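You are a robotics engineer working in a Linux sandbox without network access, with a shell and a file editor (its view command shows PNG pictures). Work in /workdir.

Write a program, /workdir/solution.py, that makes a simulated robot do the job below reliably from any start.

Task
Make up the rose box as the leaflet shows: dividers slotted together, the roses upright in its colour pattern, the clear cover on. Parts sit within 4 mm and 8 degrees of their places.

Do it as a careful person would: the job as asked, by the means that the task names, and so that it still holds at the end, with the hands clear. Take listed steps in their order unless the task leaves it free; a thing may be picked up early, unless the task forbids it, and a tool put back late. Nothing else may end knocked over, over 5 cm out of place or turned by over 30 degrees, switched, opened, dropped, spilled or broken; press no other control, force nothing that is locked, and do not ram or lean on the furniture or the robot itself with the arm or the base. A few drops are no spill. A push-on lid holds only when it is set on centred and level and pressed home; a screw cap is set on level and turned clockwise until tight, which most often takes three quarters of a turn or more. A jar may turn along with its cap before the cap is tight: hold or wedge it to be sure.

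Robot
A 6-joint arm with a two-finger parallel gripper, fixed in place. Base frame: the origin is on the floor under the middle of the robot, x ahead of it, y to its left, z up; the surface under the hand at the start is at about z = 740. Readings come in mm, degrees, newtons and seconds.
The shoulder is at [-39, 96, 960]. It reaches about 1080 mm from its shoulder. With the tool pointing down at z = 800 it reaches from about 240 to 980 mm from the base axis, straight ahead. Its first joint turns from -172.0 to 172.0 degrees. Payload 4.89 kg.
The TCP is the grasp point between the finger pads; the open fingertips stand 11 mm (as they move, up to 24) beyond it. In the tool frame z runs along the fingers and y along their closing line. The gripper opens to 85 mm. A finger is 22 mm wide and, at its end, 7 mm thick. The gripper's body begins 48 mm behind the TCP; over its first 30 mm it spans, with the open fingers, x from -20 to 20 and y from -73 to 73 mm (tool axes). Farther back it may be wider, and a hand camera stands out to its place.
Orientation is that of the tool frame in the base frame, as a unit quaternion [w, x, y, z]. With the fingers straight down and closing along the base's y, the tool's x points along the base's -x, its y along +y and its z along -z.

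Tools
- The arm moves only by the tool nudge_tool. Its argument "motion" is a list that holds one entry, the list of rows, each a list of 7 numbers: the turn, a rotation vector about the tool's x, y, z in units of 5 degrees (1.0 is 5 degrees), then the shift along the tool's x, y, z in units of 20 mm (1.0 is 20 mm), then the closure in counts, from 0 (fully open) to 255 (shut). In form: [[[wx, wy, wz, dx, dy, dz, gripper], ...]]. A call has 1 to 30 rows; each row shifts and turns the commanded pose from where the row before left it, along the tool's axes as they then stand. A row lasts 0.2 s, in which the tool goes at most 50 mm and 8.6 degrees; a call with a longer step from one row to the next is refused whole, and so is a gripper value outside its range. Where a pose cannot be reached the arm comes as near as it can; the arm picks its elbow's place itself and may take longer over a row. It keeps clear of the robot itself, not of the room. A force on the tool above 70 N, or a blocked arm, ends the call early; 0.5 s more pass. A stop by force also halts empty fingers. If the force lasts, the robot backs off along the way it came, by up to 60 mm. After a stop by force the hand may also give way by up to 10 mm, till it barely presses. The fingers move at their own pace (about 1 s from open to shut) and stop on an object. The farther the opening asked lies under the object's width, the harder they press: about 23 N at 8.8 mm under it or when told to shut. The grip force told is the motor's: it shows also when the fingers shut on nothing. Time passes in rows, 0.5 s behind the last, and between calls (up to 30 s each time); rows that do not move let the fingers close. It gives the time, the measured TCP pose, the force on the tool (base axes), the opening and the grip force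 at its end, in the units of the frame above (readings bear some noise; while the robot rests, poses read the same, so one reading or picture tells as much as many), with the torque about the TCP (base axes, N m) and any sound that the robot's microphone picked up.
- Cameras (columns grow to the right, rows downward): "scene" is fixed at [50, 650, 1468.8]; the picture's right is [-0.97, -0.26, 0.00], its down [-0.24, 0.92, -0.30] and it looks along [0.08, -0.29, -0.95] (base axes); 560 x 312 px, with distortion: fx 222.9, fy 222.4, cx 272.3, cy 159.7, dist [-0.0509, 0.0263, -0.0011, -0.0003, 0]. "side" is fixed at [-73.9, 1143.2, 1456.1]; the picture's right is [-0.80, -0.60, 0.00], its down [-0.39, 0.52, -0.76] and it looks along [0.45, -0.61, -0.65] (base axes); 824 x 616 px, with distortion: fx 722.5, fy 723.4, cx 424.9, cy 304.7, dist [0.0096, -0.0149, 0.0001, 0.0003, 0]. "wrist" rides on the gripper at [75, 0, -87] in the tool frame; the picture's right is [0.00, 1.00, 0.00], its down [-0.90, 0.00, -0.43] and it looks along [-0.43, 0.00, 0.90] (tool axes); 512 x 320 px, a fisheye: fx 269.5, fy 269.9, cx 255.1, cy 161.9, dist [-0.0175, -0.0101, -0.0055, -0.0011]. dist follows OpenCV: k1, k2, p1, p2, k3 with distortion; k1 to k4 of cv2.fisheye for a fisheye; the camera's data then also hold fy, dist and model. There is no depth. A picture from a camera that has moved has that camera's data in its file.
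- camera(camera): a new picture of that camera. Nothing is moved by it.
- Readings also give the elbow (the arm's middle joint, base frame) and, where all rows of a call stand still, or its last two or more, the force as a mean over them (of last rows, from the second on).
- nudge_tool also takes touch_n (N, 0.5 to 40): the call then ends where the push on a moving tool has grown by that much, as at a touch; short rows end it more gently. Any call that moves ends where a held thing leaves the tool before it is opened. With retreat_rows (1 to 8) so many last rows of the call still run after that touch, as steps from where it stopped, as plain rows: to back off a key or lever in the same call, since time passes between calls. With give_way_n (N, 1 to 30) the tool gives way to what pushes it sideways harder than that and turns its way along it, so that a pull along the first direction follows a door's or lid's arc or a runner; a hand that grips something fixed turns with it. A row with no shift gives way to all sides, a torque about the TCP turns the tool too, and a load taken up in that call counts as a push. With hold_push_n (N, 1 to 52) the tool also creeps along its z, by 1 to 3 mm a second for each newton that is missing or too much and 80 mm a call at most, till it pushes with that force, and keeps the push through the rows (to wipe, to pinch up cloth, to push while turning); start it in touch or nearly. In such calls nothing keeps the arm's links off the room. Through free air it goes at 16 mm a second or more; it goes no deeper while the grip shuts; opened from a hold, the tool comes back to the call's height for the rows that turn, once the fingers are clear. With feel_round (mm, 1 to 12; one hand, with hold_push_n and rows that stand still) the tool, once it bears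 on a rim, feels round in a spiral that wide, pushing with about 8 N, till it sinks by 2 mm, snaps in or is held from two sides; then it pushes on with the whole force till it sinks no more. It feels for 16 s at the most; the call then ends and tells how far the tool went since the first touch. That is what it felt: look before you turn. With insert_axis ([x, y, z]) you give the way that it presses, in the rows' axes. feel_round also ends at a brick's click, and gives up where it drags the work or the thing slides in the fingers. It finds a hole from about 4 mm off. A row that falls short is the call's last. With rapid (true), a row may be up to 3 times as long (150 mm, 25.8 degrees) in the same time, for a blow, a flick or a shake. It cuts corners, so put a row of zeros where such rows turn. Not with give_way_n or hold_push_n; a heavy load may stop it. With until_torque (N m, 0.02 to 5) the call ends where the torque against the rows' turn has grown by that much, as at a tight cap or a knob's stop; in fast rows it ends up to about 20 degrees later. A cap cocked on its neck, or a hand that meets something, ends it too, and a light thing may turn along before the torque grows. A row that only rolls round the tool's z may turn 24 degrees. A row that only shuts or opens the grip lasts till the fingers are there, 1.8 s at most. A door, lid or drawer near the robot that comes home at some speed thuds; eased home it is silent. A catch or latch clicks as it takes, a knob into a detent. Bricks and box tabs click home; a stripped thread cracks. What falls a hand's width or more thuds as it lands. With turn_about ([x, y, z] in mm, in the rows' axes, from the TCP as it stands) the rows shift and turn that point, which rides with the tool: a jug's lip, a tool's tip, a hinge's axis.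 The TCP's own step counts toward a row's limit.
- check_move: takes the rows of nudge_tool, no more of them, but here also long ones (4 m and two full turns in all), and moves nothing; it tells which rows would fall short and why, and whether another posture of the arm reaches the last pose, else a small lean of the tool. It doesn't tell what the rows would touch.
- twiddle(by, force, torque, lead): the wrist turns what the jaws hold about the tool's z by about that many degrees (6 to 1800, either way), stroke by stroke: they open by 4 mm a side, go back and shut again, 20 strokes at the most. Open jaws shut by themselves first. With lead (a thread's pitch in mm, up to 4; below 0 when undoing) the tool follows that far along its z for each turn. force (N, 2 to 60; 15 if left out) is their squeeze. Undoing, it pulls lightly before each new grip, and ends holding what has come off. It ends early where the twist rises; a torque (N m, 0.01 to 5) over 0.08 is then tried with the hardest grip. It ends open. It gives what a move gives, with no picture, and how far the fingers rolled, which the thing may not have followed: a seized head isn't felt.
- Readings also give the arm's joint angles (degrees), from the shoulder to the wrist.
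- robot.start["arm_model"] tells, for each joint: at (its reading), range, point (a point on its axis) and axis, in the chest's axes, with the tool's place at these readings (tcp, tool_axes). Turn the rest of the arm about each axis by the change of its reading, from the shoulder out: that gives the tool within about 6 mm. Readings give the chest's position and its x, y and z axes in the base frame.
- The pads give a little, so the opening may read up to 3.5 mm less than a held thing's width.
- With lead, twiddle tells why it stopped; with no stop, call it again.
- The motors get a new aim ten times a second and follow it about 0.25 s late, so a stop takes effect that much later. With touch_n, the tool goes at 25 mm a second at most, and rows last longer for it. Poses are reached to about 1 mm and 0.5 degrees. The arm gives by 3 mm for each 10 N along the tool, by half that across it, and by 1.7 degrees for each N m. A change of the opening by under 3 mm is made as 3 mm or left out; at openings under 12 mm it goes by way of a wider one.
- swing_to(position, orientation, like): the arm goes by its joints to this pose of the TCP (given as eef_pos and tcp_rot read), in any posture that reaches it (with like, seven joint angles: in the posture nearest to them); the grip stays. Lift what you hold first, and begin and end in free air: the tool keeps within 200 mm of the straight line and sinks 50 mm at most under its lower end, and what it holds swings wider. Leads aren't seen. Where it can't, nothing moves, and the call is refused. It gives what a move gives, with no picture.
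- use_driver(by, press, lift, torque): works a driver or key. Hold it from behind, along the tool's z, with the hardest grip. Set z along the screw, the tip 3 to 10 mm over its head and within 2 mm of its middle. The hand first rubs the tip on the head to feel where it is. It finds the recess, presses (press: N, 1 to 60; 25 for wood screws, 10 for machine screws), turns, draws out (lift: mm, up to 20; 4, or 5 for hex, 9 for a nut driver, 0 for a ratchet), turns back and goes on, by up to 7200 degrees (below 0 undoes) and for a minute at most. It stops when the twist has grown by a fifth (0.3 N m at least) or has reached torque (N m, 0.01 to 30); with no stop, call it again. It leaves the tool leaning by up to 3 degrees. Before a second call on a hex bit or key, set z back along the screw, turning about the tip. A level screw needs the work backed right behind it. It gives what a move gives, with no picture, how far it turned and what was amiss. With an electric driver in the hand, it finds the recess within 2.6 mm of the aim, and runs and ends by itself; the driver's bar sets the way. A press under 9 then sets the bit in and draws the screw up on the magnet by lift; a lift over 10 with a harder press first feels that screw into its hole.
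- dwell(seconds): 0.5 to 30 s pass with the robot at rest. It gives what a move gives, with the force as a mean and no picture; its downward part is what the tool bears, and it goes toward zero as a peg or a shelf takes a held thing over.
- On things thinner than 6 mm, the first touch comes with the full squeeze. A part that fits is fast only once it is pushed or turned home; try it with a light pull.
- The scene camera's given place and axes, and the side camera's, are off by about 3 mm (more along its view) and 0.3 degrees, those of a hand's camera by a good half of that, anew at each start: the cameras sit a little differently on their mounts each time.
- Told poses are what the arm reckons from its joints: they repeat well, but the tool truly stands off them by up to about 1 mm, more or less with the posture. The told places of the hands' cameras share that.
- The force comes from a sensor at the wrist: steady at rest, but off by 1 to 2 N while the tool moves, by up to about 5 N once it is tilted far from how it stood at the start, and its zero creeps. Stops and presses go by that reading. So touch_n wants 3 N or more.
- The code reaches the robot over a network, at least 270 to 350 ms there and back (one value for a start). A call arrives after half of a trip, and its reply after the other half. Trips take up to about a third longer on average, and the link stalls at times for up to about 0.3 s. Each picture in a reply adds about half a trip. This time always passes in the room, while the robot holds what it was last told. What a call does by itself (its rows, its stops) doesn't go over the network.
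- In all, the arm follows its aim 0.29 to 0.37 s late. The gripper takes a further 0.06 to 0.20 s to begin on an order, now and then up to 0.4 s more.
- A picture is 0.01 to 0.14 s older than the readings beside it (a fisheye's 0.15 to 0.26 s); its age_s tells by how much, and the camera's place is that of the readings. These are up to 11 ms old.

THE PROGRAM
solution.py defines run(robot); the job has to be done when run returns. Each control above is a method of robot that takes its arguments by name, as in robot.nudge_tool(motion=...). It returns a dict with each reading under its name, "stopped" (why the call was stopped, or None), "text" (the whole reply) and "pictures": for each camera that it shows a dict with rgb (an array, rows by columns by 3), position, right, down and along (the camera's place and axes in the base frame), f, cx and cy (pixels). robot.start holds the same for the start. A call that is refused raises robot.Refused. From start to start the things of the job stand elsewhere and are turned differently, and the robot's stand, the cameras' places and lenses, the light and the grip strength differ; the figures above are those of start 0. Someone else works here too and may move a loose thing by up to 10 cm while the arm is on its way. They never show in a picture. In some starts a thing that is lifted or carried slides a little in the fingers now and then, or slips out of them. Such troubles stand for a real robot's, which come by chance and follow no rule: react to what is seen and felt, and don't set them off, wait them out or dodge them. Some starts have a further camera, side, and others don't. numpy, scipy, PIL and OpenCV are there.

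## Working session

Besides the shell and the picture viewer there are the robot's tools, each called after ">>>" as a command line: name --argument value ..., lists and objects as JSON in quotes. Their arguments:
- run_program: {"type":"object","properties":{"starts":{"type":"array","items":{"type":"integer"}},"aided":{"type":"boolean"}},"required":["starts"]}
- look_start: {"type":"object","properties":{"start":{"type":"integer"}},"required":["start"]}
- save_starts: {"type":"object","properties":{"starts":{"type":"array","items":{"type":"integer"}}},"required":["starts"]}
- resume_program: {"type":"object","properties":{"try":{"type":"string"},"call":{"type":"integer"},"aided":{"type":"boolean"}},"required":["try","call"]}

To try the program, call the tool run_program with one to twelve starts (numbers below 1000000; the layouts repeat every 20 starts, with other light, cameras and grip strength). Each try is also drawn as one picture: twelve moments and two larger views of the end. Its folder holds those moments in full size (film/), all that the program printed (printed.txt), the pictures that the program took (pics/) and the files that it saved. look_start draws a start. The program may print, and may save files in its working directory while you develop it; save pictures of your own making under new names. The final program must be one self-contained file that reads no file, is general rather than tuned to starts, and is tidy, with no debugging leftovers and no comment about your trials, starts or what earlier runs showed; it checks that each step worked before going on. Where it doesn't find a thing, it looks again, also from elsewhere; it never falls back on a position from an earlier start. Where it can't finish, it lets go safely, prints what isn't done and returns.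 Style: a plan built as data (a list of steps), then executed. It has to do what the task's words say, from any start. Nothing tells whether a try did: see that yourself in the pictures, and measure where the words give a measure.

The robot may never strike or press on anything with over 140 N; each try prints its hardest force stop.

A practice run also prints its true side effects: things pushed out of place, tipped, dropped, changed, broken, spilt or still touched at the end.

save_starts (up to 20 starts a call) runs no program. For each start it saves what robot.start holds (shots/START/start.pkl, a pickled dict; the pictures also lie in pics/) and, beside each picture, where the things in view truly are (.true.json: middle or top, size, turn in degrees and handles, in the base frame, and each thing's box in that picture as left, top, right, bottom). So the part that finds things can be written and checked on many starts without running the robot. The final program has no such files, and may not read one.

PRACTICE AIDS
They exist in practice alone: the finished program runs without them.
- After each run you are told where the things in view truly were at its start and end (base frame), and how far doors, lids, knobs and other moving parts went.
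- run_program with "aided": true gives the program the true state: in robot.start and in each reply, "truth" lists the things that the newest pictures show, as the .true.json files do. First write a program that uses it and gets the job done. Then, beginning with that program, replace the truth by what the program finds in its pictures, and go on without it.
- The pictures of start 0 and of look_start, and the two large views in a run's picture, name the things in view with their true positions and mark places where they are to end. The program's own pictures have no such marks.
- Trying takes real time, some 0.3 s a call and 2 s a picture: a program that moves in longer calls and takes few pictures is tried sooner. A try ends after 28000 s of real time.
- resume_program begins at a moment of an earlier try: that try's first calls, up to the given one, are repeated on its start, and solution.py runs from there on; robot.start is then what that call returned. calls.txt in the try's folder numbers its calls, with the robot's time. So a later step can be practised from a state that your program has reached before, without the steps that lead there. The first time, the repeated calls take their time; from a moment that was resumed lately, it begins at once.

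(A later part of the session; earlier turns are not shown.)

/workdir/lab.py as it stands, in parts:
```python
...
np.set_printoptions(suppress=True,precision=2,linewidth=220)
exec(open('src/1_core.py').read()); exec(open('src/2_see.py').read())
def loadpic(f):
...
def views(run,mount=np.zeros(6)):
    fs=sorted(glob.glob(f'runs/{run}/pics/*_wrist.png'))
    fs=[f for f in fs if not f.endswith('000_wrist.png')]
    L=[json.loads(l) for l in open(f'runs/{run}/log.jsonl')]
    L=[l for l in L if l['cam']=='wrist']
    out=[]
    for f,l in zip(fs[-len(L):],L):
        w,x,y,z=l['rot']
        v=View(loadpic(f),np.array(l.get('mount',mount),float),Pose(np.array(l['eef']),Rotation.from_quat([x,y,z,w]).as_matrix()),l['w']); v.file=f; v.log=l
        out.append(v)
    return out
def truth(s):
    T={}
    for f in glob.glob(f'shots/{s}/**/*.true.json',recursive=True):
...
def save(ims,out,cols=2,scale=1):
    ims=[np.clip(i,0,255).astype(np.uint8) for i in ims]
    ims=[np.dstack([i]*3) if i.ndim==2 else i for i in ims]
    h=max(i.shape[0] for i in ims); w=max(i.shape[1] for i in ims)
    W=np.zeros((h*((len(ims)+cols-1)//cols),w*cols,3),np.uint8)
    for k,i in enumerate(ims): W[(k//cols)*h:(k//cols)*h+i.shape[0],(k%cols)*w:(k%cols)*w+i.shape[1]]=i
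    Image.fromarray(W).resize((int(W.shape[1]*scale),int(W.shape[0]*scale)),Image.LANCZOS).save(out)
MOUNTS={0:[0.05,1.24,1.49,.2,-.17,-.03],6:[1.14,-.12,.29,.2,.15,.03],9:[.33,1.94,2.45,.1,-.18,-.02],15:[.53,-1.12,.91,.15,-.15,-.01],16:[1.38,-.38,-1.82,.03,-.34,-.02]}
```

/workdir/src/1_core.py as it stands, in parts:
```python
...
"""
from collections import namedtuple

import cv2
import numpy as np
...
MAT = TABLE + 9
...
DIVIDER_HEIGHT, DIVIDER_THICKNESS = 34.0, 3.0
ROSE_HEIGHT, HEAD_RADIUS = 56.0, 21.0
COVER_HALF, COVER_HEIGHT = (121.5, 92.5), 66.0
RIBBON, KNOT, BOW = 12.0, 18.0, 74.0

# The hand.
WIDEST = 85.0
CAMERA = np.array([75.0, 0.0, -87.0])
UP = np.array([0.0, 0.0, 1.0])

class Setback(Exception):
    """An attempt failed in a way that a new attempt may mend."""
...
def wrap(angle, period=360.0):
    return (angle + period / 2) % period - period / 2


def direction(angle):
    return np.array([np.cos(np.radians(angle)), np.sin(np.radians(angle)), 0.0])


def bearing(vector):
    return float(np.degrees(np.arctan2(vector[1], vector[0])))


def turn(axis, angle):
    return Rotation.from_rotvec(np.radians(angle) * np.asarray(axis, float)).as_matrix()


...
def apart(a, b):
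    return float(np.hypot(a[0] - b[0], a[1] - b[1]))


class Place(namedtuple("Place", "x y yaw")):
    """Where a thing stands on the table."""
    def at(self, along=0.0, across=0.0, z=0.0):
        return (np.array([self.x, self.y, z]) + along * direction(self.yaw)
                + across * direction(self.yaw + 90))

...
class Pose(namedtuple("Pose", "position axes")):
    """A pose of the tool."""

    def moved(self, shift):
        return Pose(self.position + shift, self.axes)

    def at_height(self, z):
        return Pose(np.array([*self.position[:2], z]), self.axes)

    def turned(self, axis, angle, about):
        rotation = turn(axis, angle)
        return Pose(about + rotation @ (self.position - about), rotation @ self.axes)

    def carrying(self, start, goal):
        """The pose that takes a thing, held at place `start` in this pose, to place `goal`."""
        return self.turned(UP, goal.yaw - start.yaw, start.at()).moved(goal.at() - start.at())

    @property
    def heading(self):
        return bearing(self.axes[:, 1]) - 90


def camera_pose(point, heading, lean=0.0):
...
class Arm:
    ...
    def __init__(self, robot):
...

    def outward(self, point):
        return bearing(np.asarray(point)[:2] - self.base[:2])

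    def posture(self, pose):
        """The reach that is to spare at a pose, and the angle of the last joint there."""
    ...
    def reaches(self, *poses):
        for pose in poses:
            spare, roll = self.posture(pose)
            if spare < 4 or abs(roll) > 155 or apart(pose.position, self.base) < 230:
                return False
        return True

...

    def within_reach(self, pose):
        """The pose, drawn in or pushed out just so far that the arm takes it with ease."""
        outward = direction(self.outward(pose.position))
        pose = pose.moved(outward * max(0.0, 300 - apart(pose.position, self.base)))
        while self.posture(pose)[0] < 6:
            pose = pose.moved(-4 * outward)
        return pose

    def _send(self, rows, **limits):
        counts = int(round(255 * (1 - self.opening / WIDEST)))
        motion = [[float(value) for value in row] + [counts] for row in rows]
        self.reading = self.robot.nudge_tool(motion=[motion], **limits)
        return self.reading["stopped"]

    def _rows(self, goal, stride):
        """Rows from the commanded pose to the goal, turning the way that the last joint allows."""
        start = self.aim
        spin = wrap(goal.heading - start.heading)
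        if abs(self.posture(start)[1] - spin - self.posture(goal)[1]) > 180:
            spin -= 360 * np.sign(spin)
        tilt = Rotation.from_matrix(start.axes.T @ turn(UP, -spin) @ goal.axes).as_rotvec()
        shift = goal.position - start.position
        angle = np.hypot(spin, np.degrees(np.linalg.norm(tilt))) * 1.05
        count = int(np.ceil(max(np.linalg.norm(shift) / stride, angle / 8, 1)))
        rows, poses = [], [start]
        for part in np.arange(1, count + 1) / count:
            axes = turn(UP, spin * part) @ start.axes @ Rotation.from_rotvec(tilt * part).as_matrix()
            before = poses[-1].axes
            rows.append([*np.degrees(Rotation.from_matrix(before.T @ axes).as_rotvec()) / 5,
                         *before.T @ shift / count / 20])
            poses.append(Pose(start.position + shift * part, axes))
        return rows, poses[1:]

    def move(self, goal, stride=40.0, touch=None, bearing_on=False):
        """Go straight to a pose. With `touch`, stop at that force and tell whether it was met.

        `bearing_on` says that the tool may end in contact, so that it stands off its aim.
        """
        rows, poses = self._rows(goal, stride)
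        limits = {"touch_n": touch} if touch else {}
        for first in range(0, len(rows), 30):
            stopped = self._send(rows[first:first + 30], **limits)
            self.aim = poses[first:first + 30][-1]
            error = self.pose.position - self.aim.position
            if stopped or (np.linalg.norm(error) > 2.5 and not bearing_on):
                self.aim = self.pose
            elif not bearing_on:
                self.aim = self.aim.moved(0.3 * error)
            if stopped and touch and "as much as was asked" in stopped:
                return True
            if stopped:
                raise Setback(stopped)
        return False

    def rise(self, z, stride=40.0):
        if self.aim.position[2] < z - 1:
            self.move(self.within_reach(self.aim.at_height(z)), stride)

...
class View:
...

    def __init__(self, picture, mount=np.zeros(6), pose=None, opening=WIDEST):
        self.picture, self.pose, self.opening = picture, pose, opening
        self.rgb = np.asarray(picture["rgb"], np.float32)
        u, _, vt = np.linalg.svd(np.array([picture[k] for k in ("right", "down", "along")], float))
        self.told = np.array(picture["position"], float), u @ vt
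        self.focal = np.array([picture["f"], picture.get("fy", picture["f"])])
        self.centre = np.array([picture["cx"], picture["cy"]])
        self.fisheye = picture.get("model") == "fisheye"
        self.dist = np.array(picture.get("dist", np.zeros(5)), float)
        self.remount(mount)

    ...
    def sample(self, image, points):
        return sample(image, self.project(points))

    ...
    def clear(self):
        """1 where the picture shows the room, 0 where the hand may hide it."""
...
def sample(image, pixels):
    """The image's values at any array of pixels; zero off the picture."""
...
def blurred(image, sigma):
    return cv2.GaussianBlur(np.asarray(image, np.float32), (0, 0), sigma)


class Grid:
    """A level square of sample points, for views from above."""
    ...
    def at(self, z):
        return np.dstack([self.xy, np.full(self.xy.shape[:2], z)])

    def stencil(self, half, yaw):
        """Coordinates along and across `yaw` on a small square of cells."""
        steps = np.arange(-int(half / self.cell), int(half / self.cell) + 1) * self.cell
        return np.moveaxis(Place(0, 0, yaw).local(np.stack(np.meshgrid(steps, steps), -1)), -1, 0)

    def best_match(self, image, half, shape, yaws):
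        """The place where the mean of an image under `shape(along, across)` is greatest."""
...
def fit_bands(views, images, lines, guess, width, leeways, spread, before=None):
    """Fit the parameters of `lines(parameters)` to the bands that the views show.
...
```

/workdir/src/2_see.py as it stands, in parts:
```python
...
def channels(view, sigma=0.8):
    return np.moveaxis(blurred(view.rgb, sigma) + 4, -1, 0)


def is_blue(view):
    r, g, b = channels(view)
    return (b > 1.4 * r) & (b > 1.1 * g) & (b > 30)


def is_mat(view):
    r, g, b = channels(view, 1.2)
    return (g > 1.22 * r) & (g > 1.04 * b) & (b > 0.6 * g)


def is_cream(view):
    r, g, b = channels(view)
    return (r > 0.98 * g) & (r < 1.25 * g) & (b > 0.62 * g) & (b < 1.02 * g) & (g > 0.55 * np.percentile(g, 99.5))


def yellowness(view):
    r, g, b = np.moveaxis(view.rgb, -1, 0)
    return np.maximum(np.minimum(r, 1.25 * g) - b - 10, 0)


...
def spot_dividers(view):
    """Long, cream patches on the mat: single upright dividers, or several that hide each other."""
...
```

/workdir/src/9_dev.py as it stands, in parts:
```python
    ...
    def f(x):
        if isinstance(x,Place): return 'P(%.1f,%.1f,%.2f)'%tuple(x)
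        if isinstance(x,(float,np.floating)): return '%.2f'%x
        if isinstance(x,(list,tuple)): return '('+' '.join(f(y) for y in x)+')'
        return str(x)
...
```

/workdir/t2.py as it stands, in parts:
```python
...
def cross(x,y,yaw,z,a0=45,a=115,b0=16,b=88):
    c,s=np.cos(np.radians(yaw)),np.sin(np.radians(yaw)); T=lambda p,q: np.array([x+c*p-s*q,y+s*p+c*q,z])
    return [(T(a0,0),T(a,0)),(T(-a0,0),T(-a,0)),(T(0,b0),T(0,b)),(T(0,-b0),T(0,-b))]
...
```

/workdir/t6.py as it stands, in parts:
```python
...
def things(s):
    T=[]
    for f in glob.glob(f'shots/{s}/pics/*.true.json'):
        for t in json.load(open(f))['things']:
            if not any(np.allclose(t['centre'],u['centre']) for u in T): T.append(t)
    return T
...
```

```bash
cd /workdir && python3 - <<'EOF'
s=open('src/1_core.py').read()
s=s.replace('''    def __init__(self, picture, mount=np.zeros(6), pose=None, opening=WIDEST):
        self.picture, self.pose, self.opening = picture, pose, opening
        self.rgb = np.asarray(picture["rgb"], np.float32)
''','''    def __init__(self, picture, mount=np.zeros(6), pose=None, opening=WIDEST, tint=1.0):
        self.pose, self.opening = pose, opening
        self.rgb = np.float32(np.asarray(picture["rgb"]) / tint)
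''')
s=s.replace("ROSE_HEIGHT, HEAD_RADIUS = 56.0, 21.0","ROSE_HEIGHT, HEAD_HEIGHT, HEAD_RADIUS = 56.0, 40.0, 21.0")
open('src/1_core.py','w').write(s)
s=open('src/2_see.py').read()
s=s.replace('''def yellowness(view):''','''def is_grey(view):
    r, g, b = channels(view, 1.2)
    return (np.abs(r / g - 0.97) < 0.11) & (np.abs(b / g - 1.02) < 0.09) & (g > 35)


def is_cup(view):
    r, g, b = channels(view)
    return (g > 1.4 * r) & (g > 2 * b)


def is_petal(view, colour):
    r, g, b = channels(view)
    if colour == "white":
        return (r > 1.07 * b + 2) & (r > 0.98 * g) & (r < 1.3 * g) & (b > 0.72 * g) & (g > 25)
    pale = np.minimum(g, b) - 4 > 0.16 * r
    return (r > 1.45 * g) & (r > 1.15 * b) & (b > 0.85 * g - 3) & (r > 18) & (pale if colour == "pink" else ~pale)


def measure_tint(views):
    """The colour cast of the hand's camera, from the grey table top."""
    grey = np.median(np.concatenate([view.rgb[is_grey(view)] for view in views]), 0)
    return grey / grey.mean()


def yellowness(view):''')
s+='''

# ---------------------------------------------------------------- the roses

Rose = namedtuple("Rose", "colour head axis")
COLOURS = ("white", "pink", "red")


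def spot_roses(view):
    """Round patches of petal colour that the view shows steeply from above."""
    grid, found = Grid(view.position, 260, 2.0), []
    points = grid.at(MAT + HEAD_HEIGHT - 4)
    steep = np.linalg.norm(grid.xy - view.position[:2], axis=-1) < 0.95 * (view.position[2] - MAT - HEAD_HEIGHT)
    radius = np.hypot(*grid.stencil(34, 0))

    def mean(image, inner, outer):
        kernel = np.float32((radius >= inner) & (radius <= outer))
        return cv2.filter2D(image, -1, kernel / kernel.sum())

    for colour in COLOURS:
        petals = view.sample(is_petal(view, colour) * view.clear, points)
        core, whole, ring = mean(petals, 0, 11), mean(petals, 0, 21), mean(petals, 27, 33)
        peaks = (whole == cv2.dilate(whole, np.uint8(radius < 25))) & (core > 0.85) & (ring < 0.4) & steep
        found += [Rose(colour, point, UP) for point in points[peaks]]
    return found


def head_outline(view, colour, point):
    """The middle and the radius of a head's outline, in the plane across the line of sight to `point`."""
    petals = blurred(is_petal(view, colour), 0.7)
    angles, radii = np.radians(np.arange(0, 360, 6)), np.arange(0, 34, 0.25)
    spokes = np.stack([np.cos(angles), np.sin(angles)], -1)
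    for _ in range(4):
        sight = (point - view.position) / np.linalg.norm(point - view.position)
        first = np.cross(sight, view.axes[1])
        plane = np.array([first, np.cross(sight, first)]) / np.linalg.norm(first)
        points = point + radii[None, :, None] * (spokes @ plane)[:, None]
        inside = gaussian_filter1d(view.sample(petals, points), 4, axis=1) > 0.5
        ends = (np.cumsum(np.where(inside, 1.0, -2.0), 1)).argmax(1)
        seen = view.sample(view.clear, points)[np.arange(len(ends)), np.minimum(ends + 6, len(radii) - 1)] > 0.9
        edge = (spokes * radii[ends, None])[seen & (ends > 8) & (ends < len(radii) - 6)]
        if len(edge) < 30:
            return None
        fit = least_squares(lambda v: np.linalg.norm(edge - v[:2], axis=1) - v[2], [0, 0, HEAD_RADIUS],
                            loss="cauchy", f_scale=1.5)
        point = point + fit.x[:2] @ plane
    return (point, fit.x[2]) if np.sum(np.abs(fit.fun) < 3) >= 25 else None
'''
open('src/2_see.py','w').write(s)
s=open('lab.py').read()
s=s.replace("        out.append(v)\n","        out.append(v)\n    t=measure_tint(out[:5])\n    for v in out: v.rgb=np.float32(v.rgb/t); v.tint=t\n")
open('lab.py','w').write(s)
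EOF
cat > t8.py <<'EOF'
from lab import *
from t6 import things
for s in MOUNTS:
    T=[t for t in things(s) if 'rose' in t['name']]
    vs=views(f'005_start{s}',MOUNTS[s]); print('start',s,vs[0].tint)
    for k,v in enumerate(vs[4:]):
        out=[]
        for r in spot_roses(v):
            t=min(T,key=lambda t:apart(t['centre'],r.head)); d=apart(t['centre'],r.head)
            o=head_outline(v,r.colour,r.head)
            ang=np.degrees(np.arctan2(apart(r.head,v.position),v.position[2]-r.head[2]))
            if d<25 and o:
                ray=o[0]-v.position; c=np.array(t['centre'][:2]); k_=(c-v.position[:2])@ray[:2]/(ray[:2]@ray[:2]); P=v.position+ray*k_
                P2=v.position+ray*(789-v.position[2])/ray[2]
                out.append('%s%s a%.0f z%.0f e%.1f r%.1f'%(r.colour[0],'' if t['name'][0]==r.colour[0] else '!',ang,P[2],apart(P2,c),o[1]))
            else: out.append('%s?(%.0f,%.0f)%s'%(r.colour[0],*r.head[:2],'' if o else 'X'))
        print(' ',k,' | '.join(out))
EOF
python3 t8.py
```

```text
start 0 [0.97 1.02 1.01]
  0 
  1 
  2 
  3 r a33 z789 e0.8 r19.5 | r?(323,622) | r a41 z789 e1.3 r20.0
  4 w a37 z793 e3.3 r22.5 | w a42 z791 e1.4 r20.8 | r?(323,617) | r a10 z793 e0.7 r21.4 | r a22 z791 e0.9 r20.6
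  5 w a22 z790 e0.4 r21.9 | w a11 z791 e0.3 r22.4 | p a24 z790 e0.5 r22.0 | p a26 z781 e5.1 r18.3
  6 w?(650,575) | w?(666,705) | p a41 z790 e1.1 r20.7 | r?(318,617) | r a26 z789 e0.7 r20.8 | r a30 z790 e0.9 r19.8
start 6 [0.96 1.03 1.01]
  0 
  1 
  2 r a21 z790 e0.5 r20.6
  3 r a37 z791 e1.6 r18.7 | r a17 z791 e0.5 r20.7
  4 w a24 z792 e1.4 r21.6 | w?(822,-167) | p a27 z792 e1.7 r21.4 | p a10 z792 e0.5 r22.8 | r a38 z790 e1.6 r18.5 | r?(622,-285) | r a6 z784 e0.5 r21.3
  5 w a36 z795 e4.3 r21.9 | w a16 z791 e0.8 r22.2 | w?(823,-97) | p a38 z790 e0.8 r21.0 | p a29 z792 e1.7 r21.2 | p a28 z792 e1.7 r21.2 | p a18 z791 e0.7 r22.2 | p a27 z792 e1.4 r21.5 | r a38 z790 e1.6 r18.6
  6 w a27 z791 e1.0 r21.3 | p a41 z791 e1.4 r20.5 | p a31 z791 e1.1 r21.2 | p a39 z793 e6.6 r16.5 | r a38 z792 e2.0 r19.4
start 9 [0.96 1.03 1.01]
  0 
  1 w?(285,-20)X
  2 w?(695,292)
  3 w?(693,346) | r a27 z787 e1.1 r19.8 | r a41 z789 e0.5 r18.9
  4 w a36 z793 e3.0 r22.6 | w a42 z790 e0.9 r20.8 | p a26 z790 e0.6 r21.4 | p a42 z789 e0.4 r20.7 | r?(347,598) | r a10 z793 e0.7 r20.9 | r a22 z792 e1.3 r20.2
  5 w a19 z790 e0.3 r22.4 | w a20 z793 e1.3 r22.1 | p a9 z792 e0.5 r23.2 | p a25 z790 e0.6 r21.9 | p a35 z775 e15.8 r13.4
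  6 p a37 z790 e0.7 r21.5 | r a26 z789 e0.5 r20.0 | r a30 z790 e0.4 r19.5
start 15 [0.94 1.04 1.02]
  0 
  1 
  2 
  3 p a26 z805 e8.2 r15.3 | r?(501,520)
  4 w a24 z791 e2.3 r20.9 | p a30 z793 e2.4 r21.0 | r a22 z791 e0.9 r20.6 | r a6 z789 e0.5 r21.7 | r a18 z790 e0.5 r20.9
  5 w?(11,413)X | w?(13,413)X | w?(29,455)X | w a34 z792 e2.2 r21.2 | w a16 z793 e1.1 r22.4 | p a29 z794 e2.8 r20.9 | p a18 z793 e1.6 r22.1 | p a29 z792 e1.9 r21.4 | p a28 z793 e2.0 r21.5 | r a40 z790 e1.6 r18.5 | r a38 z791 e1.4 r19.6
  6 w a26 z791 e1.1 r21.5 | p a41 z792 e2.8 r19.9 | r a38 z791 e1.3 r19.7
start 16 [0.96 1.04 1.01]
  0 
  1 
  2 p a29 z793 e2.5 r20.9 | r?(673,320)
  3 p a25 z788 e0.5 r22.1 | r?(676,320)
  4 w a24 z789 e2.0 r21.7 | r a22 z789 e0.8 r20.1 | r a6 z793 e0.5 r21.4 | r a18 z791 e0.5 r20.7
  5 w a34 z792 e2.2 r21.7 | w a34 z792 e2.2 r21.6 | w a17 z793 e1.2 r22.6 | p a27 z790 e1.7 r21.7 | p a19 z790 e0.7 r23.1 | p a29 z791 e1.5 r21.7 | p a28 z793 e2.3 r21.8 | p a28 z793 e2.3 r21.8 | p a29 z793 e2.2 r21.9 | r a40 z788 e2.0 r18.0 | r a38 z791 e1.6 r18.9
  6 w a26 z790 e1.0 r21.9 | p a41 z795 e6.5 r17.3 | p a39 z791 e1.5 r20.5 | p a31 z790 e3.1 r20.9
```

```bash
cd /workdir && cat > t9.py <<'EOF'
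from lab import *
ims=[]
for s,k in ((0,9),(0,10),(9,6),(9,9),(6,9),(15,9)):
    v=views(f'005_start{s}',MOUNTS[s])[k]
    m=np.zeros_like(v.rgb); m[is_grey(v)]=(90,90,120); m[is_mat(v)]=(0,90,0); m[is_cup(v)]=(0,255,0); m[is_petal(v,'white')]=255; m[is_petal(v,'pink')]=(255,120,200); m[is_petal(v,'red')]=(200,0,0)
    ims+=[v.rgb,m*(0.4+0.6*v.clear[...,None])]
save(ims,'v/m.png',4,0.9)
EOF
python3 t9.py
```

```text
(no output)
```

View /workdir/v/m.png

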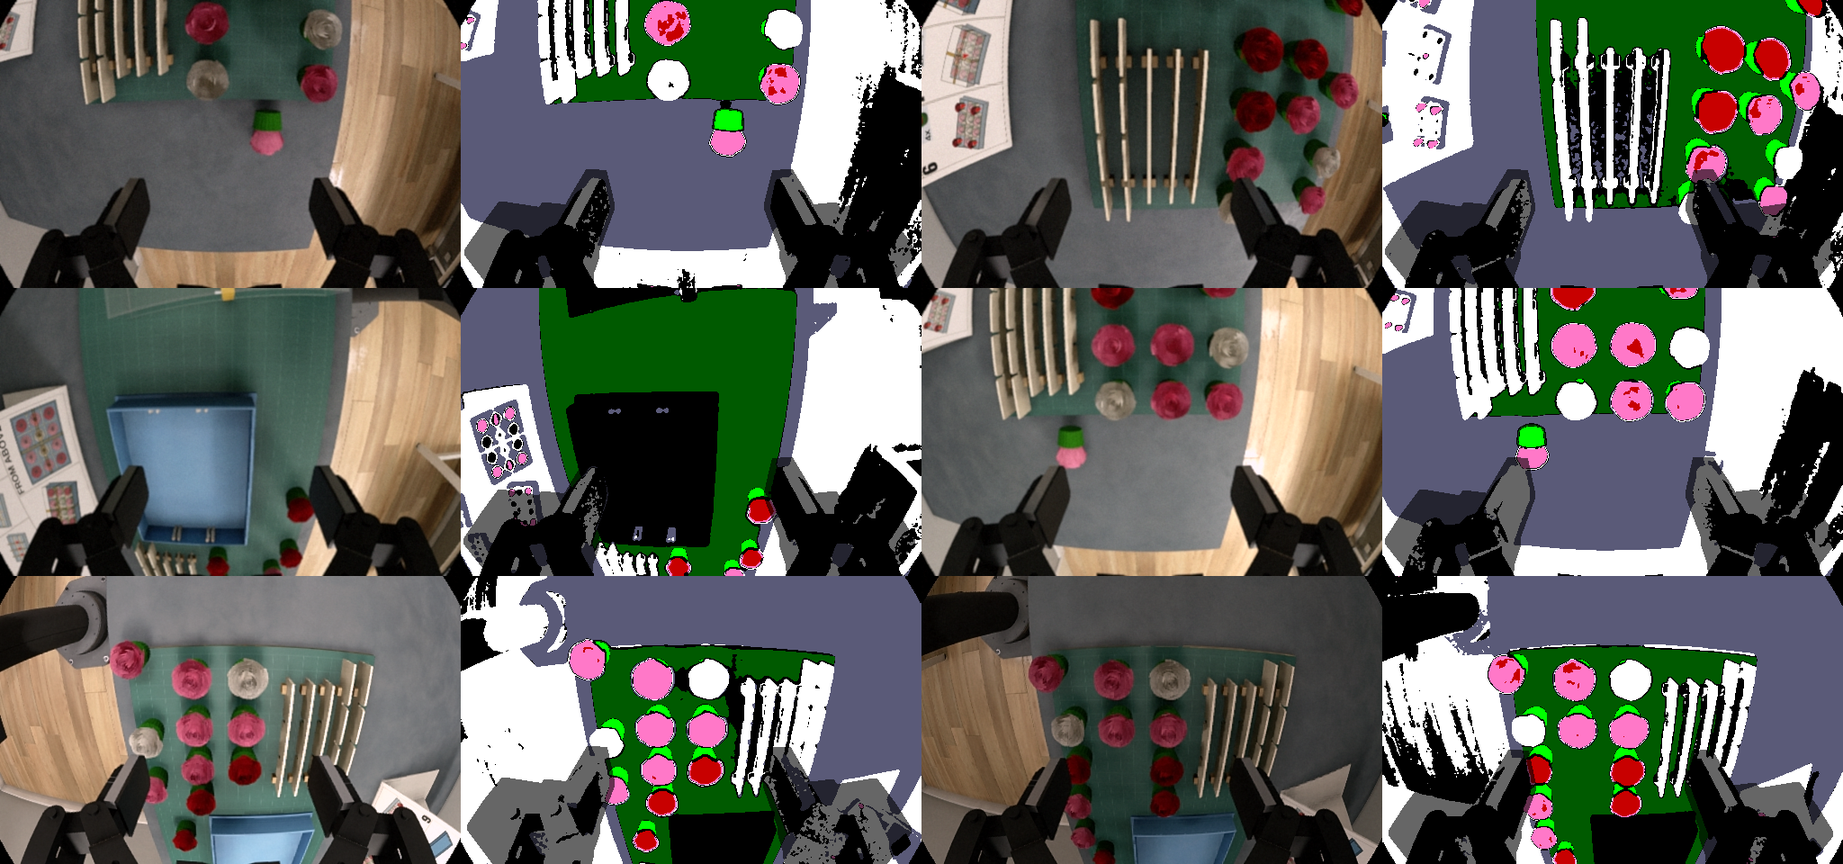

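```bash
cd /workdir && python3 - <<'EOF'
s=open('src/1_core.py').read()
s=s.replace("ROSE_HEIGHT, HEAD_HEIGHT, HEAD_RADIUS = 56.0, 40.0, 21.0","ROSE_HEIGHT, HEAD_HEIGHT, HEAD_RADIUS = 56.0, 42.0, 21.5\nCUP_HEIGHT, CUP_RADII = 25.0, (15.5, 18.5)")
s=s.replace("RIBBON, KNOT, BOW = 12.0, 18.0, 74.0","RIBBON, KNOT, BOW = 12.0, 18.0, 74.0\nLEDGE = MAT + 6                 # the cover stands on this")
a=s.index("    def within_reach(self, pose):"); b=s.index("    def rise(self")
s=s[:a]+'''    def within_reach(self, pose):
        """The pose, drawn in or pushed out just so far that the arm can take it."""
        outward = direction(self.outward(pose.position))
        pose = pose.moved(outward * max(0.0, NEAREST - apart(pose.position, self.base)))
        while self.posture(pose)[0] < SPARE:
            pose = pose.moved(-2 * outward)
        return pose

    def _send(self, rows, **limits):
        counts = int(round(255 * (1 - self.opening / WIDEST)))
        motion = [[float(value) for value in row] + [counts] for row in rows]
        self.reading = self.robot.nudge_tool(motion=[motion], **limits)
        return self.reading["stopped"]

    def _path(self, goal, stride):
        """Poses from the commanded one to the goal, turning the way that the last joint allows."""
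        start = self.aim
        spin = wrap(goal.heading - start.heading)
        if abs(self.posture(start)[1] - spin - self.posture(goal)[1]) > 180:
            spin -= 360 * np.sign(spin)
        tilt = Rotation.from_matrix(start.axes.T @ turn(UP, -spin) @ goal.axes).as_rotvec()
        shift = goal.position - start.position
        angle = abs(spin) + np.degrees(np.linalg.norm(tilt))
        count = int(np.ceil(max(np.linalg.norm(shift) / stride, angle / 8, 1)))
        between = [Pose(start.position + shift * part,
                        turn(UP, spin * part) @ start.axes @ Rotation.from_rotvec(tilt * part).as_matrix())
                   for part in np.arange(1, count) / count]
        return [*map(self.within_reach, between), goal]

    def _follow(self, poses, touch):
        rows = [[*np.degrees(Rotation.from_matrix(a.axes.T @ b.axes).as_rotvec()) / 5,
                 *a.axes.T @ (b.position - a.position) / 20] for a, b in zip([self.aim, *poses], poses)]
        stopped = self._send(rows, **({"touch_n": touch} if touch else {}))
        self.aim = self.pose if stopped else poses[-1]
        if stopped and not (touch and "as much as was asked" in stopped):
            raise Setback(stopped)
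        return bool(stopped)

    def move(self, goal, stride=36.0, touch=None):
        """Go straight to a pose. With `touch`, stop at that force and tell whether it was met."""
        for _ in range(3):
            poses = self._path(goal, stride)
            if any(self._follow(poses[first:first + 30], touch) for first in range(0, len(poses), 30)):
                return True
            if touch or np.linalg.norm(self.pose.position - goal.position) < 2.5:
                return False
            self.aim = self.pose
        raise Setback("the arm doesn't get to its pose")

'''+s[b:]
s=s.replace("stride=40.0","stride=36.0")
s=s.replace("if spare < 4 or abs(roll) > 155 or apart(pose.position, self.base) < 230:","if spare < SPARE or abs(roll) > 155 or apart(pose.position, self.base) < NEAREST:")
s=s.replace("WIDEST = 85.0\n","WIDEST = 85.0\nNEAREST, SPARE = 235.0, 4.0     # the least distance from the first joint, the least reach to spare\n")
s=s.replace('''    def outward(self, point):''','''    @property
    def grip(self):
        return self.reading["finger_force"]

    def outward(self, point):''')
open('src/1_core.py','w').write(s)

s=open('src/2_see.py').read()
a=s.index("def is_cream(view):"); b=s.index("def is_grey(view):")
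s=s[:a]+'''def is_cream(view):
    r, g, b = channels(view)
    mat = is_mat(view)
    return (r > g) & (r < 1.3 * g) & (b > 0.62 * g) & (b < g) & (g > 1.45 * np.median(g[mat] if mat.any() else g))


'''+s[b:]
a=s.index("def is_petal(view, colour):"); b=s.index("def measure_tint")
s=s[:a]+'''def is_petal(view, colour):
    """White petals, or else red and pink ones alike."""
    r, g, b = channels(view)
    if colour == "white":
        return (r > 1.07 * b + 2) & (r > 0.98 * g) & (r < 1.3 * g) & (b > 0.72 * g) & (g > 25)
    return (r > 1.5 * g) & (r > 1.15 * b) & (b > 0.9 * g - 3) & (r > 18)


def is_ground(view):
    return is_mat(view) | is_grey(view) | is_blue(view)


'''+s[b:]
a=s.index("# ---------------------------------------------------------------- the roses")
s=s[:a]+'''# ---------------------------------------------------------------- the roses

Rose = namedtuple("Rose", "colour head axis")


def across_sight(view, point):
    """Two unit vectors that span the plane across the line of sight to a point."""
    sight = (point - view.position) / np.linalg.norm(point - view.position)
    first = np.cross(sight, view.axes[1])
    return np.array([first, np.cross(sight, first)]) / np.linalg.norm(first)


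def fit_head(view, colour, point):
    """The middle of the head seen about `point`, at the height of that point, or None."""
    petals, height = blurred(is_petal(view, colour), 0.7), point[2]
    angles, radii = np.radians(np.arange(0, 360, 6)), np.arange(0, 34, 0.25)
    spokes = np.stack([np.cos(angles), np.sin(angles)], -1)
    for _ in range(4):
        plane = across_sight(view, point)
        points = point + radii[None, :, None] * (spokes @ plane)[:, None]
        inside = gaussian_filter1d(view.sample(petals, points), 4, axis=1) > 0.5
        ends = np.cumsum(np.where(inside, 1.0, -2.0), 1).argmax(1)
        seen = view.sample(view.clear, points)[np.arange(len(ends)), np.minimum(ends + 6, len(radii) - 1)] > 0.9
        edge = (spokes * radii[ends, None])[seen & (ends > 8) & (ends < len(radii) - 6)]
        if len(edge) < 30:
            return None
        fit = least_squares(lambda v: np.linalg.norm(edge - v[:2], axis=1) - v[2], [0, 0, HEAD_RADIUS],
                            loss="cauchy", f_scale=1.5)
        sight = point + fit.x[:2] @ plane - view.position
        point = view.position + sight * (height - view.position[2]) / sight[2]
    return point if np.sum(np.abs(fit.fun) < 3) >= 36 and 14 < fit.x[2] < 29 else None


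def spot_roses(view):
    """The roses that a view shows steeply from above, taken to stand upright on the mat."""
    grid, found = Grid(view.position, 260, 2.0), []
    points = grid.at(MAT + HEAD_HEIGHT)
    steep = np.linalg.norm(grid.xy - view.position[:2], axis=-1) < view.position[2] - MAT - HEAD_HEIGHT
    radius = np.hypot(*grid.stencil(34, 0))

    def mean(image, inner, outer):
        kernel = np.float32((radius >= inner) & (radius <= outer))
        return cv2.filter2D(view.sample(image, points), -1, kernel / kernel.sum())

    framed = mean(is_ground(view) | is_cup(view), 24, 33) > 0.3 * mean(view.clear, 24, 33)
    red, green = (mean(view.rgb[..., index], 0, 11) for index in (0, 1))
    for colour in ("white", "red"):
        petals = is_petal(view, colour) * view.clear
        merit = mean(petals, 0, 21) - mean(petals, 25, 31)
        peaks = (merit == cv2.dilate(merit, np.uint8(radius < 25))) & (merit > 0.25) & (mean(petals, 0, 9) > 0.85)
        for peak in zip(*np.nonzero(peaks & steep & framed)):
            head = fit_head(view, colour, points[peak])
            if head is not None and all(apart(head, other.head) > 15 for other in found):
                found.append(Rose("pink" if colour == "red" and green[peak] > 0.15 * red[peak] else colour, head, UP))
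    return found


def cross_sights(views, points):
    """The point nearest to the lines of sight to the given points, and how far it misses them."""
    sights = [(point - view.position) / np.linalg.norm(point - view.position) for view, point in zip(views, points)]
    normals = [np.eye(3) - np.outer(sight, sight) for sight in sights]
    point = np.linalg.solve(sum(normals), sum(normal @ view.position for normal, view in zip(normals, views)))
    return point, max(np.linalg.norm(normal @ (point - view.position)) for normal, view in zip(normals, views))


def fit_axis(views, head):
    """The way from a rose's foot to its head, from where its green cup shows."""
    steps = np.arange(-50, 51.0)
    flat = np.stack(np.meshgrid(steps, steps), -1)
    beside_head = np.linalg.norm(flat, axis=-1) > HEAD_RADIUS + 1
    ring = np.array([direction(angle) for angle in range(0, 360, 30)])
    cup = np.concatenate([ring * radius + (z - HEAD_HEIGHT) * UP for radius, z in zip(CUP_RADII, (0, CUP_HEIGHT))])
    planes = [across_sight(view, head) for view in views]
    votes = [view.sample((1.0 * is_cup(view) - is_ground(view)) * view.clear, head + flat @ plane) * beside_head
             for view, plane in zip(views, planes)]

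    def merit(rotation):
        total = 0.0
        for view, plane, vote in zip(views, planes, votes):
            sight, points = head - view.position, head + cup @ rotation.T - view.position
            outline = (points * (sight @ sight / (points @ sight))[:, None]) @ plane.T
            mask = np.zeros(vote.shape, np.uint8)
            cv2.fillConvexPoly(mask, cv2.convexHull(np.int32(np.round(outline + 50))), 1)
            total += vote[mask > 0].sum()
        return total

    tilted = max((turn(direction(azimuth), tilt) for tilt in range(18, 100, 9) for azimuth in range(0, 360, 5)), key=merit)
    return tilted @ UP if merit(tilted) > max(merit(np.eye(3)), 0) + 120 else UP


# ---------------------------------------------------------------- the cover

def ribbon_lines(cover, top):
    a, b = COVER_HALF
    return ([(cover.at(s * (BOW / 2 + 8), 0, top), cover.at(s * (a - 6), 0, top)) for s in (-1, 1)]
            + [(cover.at(0, s * (KNOT + 2), top), cover.at(0, s * (b - 6), top)) for s in (-1, 1)])


def search_cover(views, centre, half):
    """The cover's place from the cross of its ribbon, or None."""
    grid = Grid(centre, half, 3.0)
    points = grid.at(MAT + COVER_HEIGHT)
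    yellow = np.max([view.sample(is_yellow(view) * view.clear, points) for view in views], 0)

    def cross(along, across):
        off_arms = [np.abs(side) + 99 * (np.abs(length) > limit)
                    for length, side, limit in ((along, across, COVER_HALF[0]), (across, along, COVER_HALF[1]))]
        off = np.minimum(*off_arms)
        bow = (np.abs(along) < BOW / 2) & (np.abs(across) < KNOT / 2 + 2)
        return np.where(bow | (off < RIBBON / 2), 1.0, -0.5 * ((off > 20) & (off < 30)))

    score, place = grid.best_match(yellow, 130, cross, np.arange(0, 180, 3.0))
    return place if score > 0.3 else None


def fit_cover(views, guess, top, leeway, spread):
    """The cover's place and the height of its top, which may stray by `spread`, or None."""
    values, support = fit_bands(views, [yellowness(view) for view in views], lambda v: ribbon_lines(Place(*v[:3]), v[3]),
                                [*guess, top], RIBBON, (leeway, 3, 2), [30, 30, 10, spread])
    return (Place(*values[:3]), values[3]) if support[:2].sum() >= 6 and support[2:].sum() >= 10 else None
'''
s=s.replace('''def measure_tint(views):''','''def is_yellow(view):
    r, g, b = channels(view)
    return (g > 1.75 * b) & (r > g) & (r < 1.5 * g) & (g > 60)


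def measure_tint(views):''')
open('src/2_see.py','w').write(s)
s=open('src/1_core.py').read()
s=s.replace("    @property\n    def clear(self):","    @cached_property\n    def clear(self):").replace("from collections import namedtuple\n","from collections import namedtuple\nfrom functools import cached_property\n")
open('src/1_core.py','w').write(s)
EOF
cat > t8.py <<'EOF'
from lab import *
from t6 import things
import time
for s in MOUNTS:
    T=[t for t in things(s) if 'rose' in t['name']]
    vs=views(f'005_start{s}',MOUNTS[s]); print('start',s)
    for k,v in enumerate(vs[4:]):
        out=[]; t0=time.time()
        for r in spot_roses(v):
            t=min(T,key=lambda t:apart(t['centre'],r.head)); d=apart(t['centre'],r.head)
            if d<30: 
                h=r.head
                if t['centre'][2]<770: h=v.position+(h-v.position)*(762-v.position[2])/(h[2]-v.position[2])
                a=fit_axis([v],h)
                out.append('%s%s %.1f%s'%(r.colour[0],'' if t['name'][0]==r.colour[0] else '!',d,'' if a[2]==1 else ' tilt %.0f az %.0f'%(np.degrees(np.arccos(a[2])),bearing(a))))
            else: out.append('%s?(%.0f,%.0f)'%(r.colour[0],*r.head[:2]))
        print(' ',k,' | '.join(out), '  D',[(round(b.length),round(b.width)) for b in spot_dividers(v)])
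    t0=time.time(); c=search_cover(vs[5:10],vs[1].pose.position,600); print('  cover',np.array(c),time.time()-t0, [ (np.array(f[0]),round(f[1],1)) for f in [fit_cover(vs[5:7],c,815,8,5)] if f])
EOF
python3 t8.py
```

```text
start 0
  0    D []
  1 w?(214,64)   D []
  2 p 2.0   D []
  3 p 0.8 | r 1.4 | r?(324,615) | r 1.1   D [(182, 19)]
  4 w 2.0 | w 0.6 | r?(325,617) | r 0.4 | p 0.7 | r! 0.9 | r 0.5 | p 0.3 | p 2.5   D [(173, 17)]
  5 w 0.6 | w 0.1 | p 0.4 | p 0.9 | p 6.1 tilt 45 az 80   D []
  6 w?(662,705) | r 1.1 | r?(325,615) | p 1.5 | r 1.1 | p 1.5   D [(233, 12), (172, 7)]
  cover [385.   48.4  15. ] 0.6341867446899414 [(array([384.75,  49.77,  15.71]), np.float64(815.0))]
start 6
  0    D []
  1    D []
  2 r 0.1   D []
  3 r 2.8 | r 0.3   D []
  4 w 0.6 | r 1.6 | r?(623,-284) | p 0.9 | p 0.2 | r 0.7   D []
  5 w 3.0 | w 0.5 | w?(468,-17) | r 2.3 | p 0.7 | p 1.1 | p 0.5 | p 0.1 | p 0.4   D []
  6 w 0.3 | p 1.3 | r 2.3 | p 0.7 | p 0.4 | p 1.5   D [(230, 5), (172, 4)]
  cover [ 702.5 -823.5   81. ] 0.6162505149841309 [(array([ 700.7 , -823.72,   80.57]), np.float64(815.4))]
start 9
  0    D []
  1    D []
  2    D []
  3 r 1.2 | r 2.6   D [(180, 15)]
  4 w?(698,669) | w 1.5 | w 1.1 | r?(350,597) | r 0.6 | p 1.3 | r 1.1 | p 0.8 | p 0.5 | p 2.9 | p 2.1   D [(173, 17), (173, 15)]
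  5 w 0.5 | w 0.6 | p 0.4 | p 0.1 | p 0.5 | p 0.7   D [(124, 19)]
  6 w?(710,674) | r 0.8 | r 0.4 | p 0.6 | p 1.7   D [(233, 8), (234, 11), (173, 7), (172, 6), (171, 8)]
  cover [476.5  92.3   6. ] 0.6076071262359619 [(array([476.7 ,  92.1 ,   7.04]), np.float64(815.0))]
start 15
  0    D []
  1    D []
  2    D []
  3 w?(392,849) | p 0.3 | r?(500,522)   D []
  4 p 0.4 | r 1.2 | r 0.4 | r 0.5   D [(118, 14), (122, 5)]
  5 w 0.9 | w 0.6 | p 1.0 | r 2.2 | p 0.4 | p 0.8 | p 1.0 | r 1.3   D [(180, 15), (179, 10)]
  6 w 0.5 | p 0.7 | p 1.8 | p 0.4 | r 1.2   D [(173, 5), (173, 6), (174, 9), (230, 8), (230, 7)]
  cover [898.3 634.8 129. ] 0.590214729309082 [(array([896.1 , 634.37, 130.25]), np.float64(817.5))]
start 16
  0    D []
  1 r! 1.5   D []
  2 p 1.0 | r?(673,323)   D []
  3 p 1.3 | r?(673,323)   D []
  4 w 2.2 | r 0.8 | r 0.5 | r 0.5   D [(122, 14)]
  5 w 1.1 | w 0.6 | p 1.0 | p 0.7 | p 0.9 | p 1.2 | r 2.4   D [(180, 18), (180, 15)]
  6 w 1.1 | p 1.8 | p 2.4 | p 0.7   D [(173, 7), (174, 8), (174, 11), (232, 12), (232, 10)]
  cover [945.4 484.6  33. ] 0.6182286739349365 [(array([943.83, 485.37,  33.55]), np.float64(816.5))]
```

```bash
cd /workdir && cat > t9.py <<'EOF'
from lab import *
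ims=[]
for s,k in ((0,10),(6,10),(0,9)):
    v=views(f'005_start{s}',MOUNTS[s])[k]
    m=np.zeros_like(v.rgb); m[is_grey(v)]=(90,90,120); m[is_mat(v)]=(0,90,0); m[is_cup(v)]=(0,255,0); m[is_cream(v)]=255; m[is_petal(v,'red')]=(200,0,0)
    ims+=[v.rgb,m*(0.4+0.6*v.clear[...,None])]
    print(np.median(v.rgb[is_mat(v)],0))
    if k==10:
        y=150; print([tuple(int(c) for c in v.rgb[y,x]) for x in range(240,275,1)])
save(ims,'v/m.png',2,1.2)
from t6 import things
o={}
for s in MOUNTS:
    T=[t for t in things(s) if 'rose' in t['name']]
    for v in views(f'005_start{s}',MOUNTS[s])[4:]:
        for r in spot_roses(v):
            t=min(T,key=lambda t:apart(t['centre'],r.head))
            if apart(t['centre'],r.head)<20:
                c=v.sample(v.rgb,r.head+np.array([[a,b,0] for a in range(-10,11,2) for b in range(-10,11,2)])).mean(0)
                o.setdefault(t['name'][0],[]).append((c[1]/c[0],c[2]/c[0],c[0]))
for k,x in o.items(): print(k,np.min(x,0),np.max(x,0))
EOF
python3 t9.py
```

```text
[42.21 63.69 54.55]
[(43, 49, 43), (44, 49, 44), (46, 51, 46), (46, 53, 48), (43, 48, 44), (45, 48, 47), (43, 48, 45), (43, 49, 44), (39, 46, 40), (46, 48, 39), (100, 95, 81), (173, 156, 137), (215, 194, 171), (226, 204, 181), (192, 176, 156), (108, 101, 88), (43, 47, 37), (40, 46, 41), (38, 44, 41), (43, 47, 44), (44, 48, 47), (44, 47, 45), (43, 47, 44), (44, 50, 48), (47, 53, 51), (46, 52, 48), (45, 51, 49), (47, 53, 51), (47, 53, 49), (46, 52, 47), (47, 53, 48), (45, 50, 46), (46, 50, 45), (43, 48, 45), (43, 46, 44)]
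[ 81.07 108.71  98.26]
[(90, 99, 92), (93, 102, 94), (94, 103, 95), (95, 105, 97), (94, 103, 95), (93, 102, 94), (94, 103, 95), (94, 102, 96), (94, 103, 95), (90, 100, 92), (87, 96, 87), (95, 100, 90), (206, 200, 188), (265, 247, 240), (265, 247, 238), (264, 247, 238), (145, 144, 132), (77, 84, 76), (78, 87, 79), (83, 93, 84), (84, 95, 86), (88, 99, 91), (96, 107, 98), (87, 98, 89), (87, 97, 89), (88, 98, 90), (88, 98, 91), (88, 99, 91), (89, 99, 91), (90, 99, 93), (90, 99, 92), (90, 100, 93), (90, 100, 93), (89, 100, 92), (90, 100, 93)]
[43.24 65.65 57.53]
p [ 0.14  0.25 88.91] [  0.48   0.6  177.03]
r [ 0.02  0.03 44.43] [  0.04   0.05 123.05]
w [ 0.85  0.7  89.57] [  0.9    0.83 176.6 ]
```

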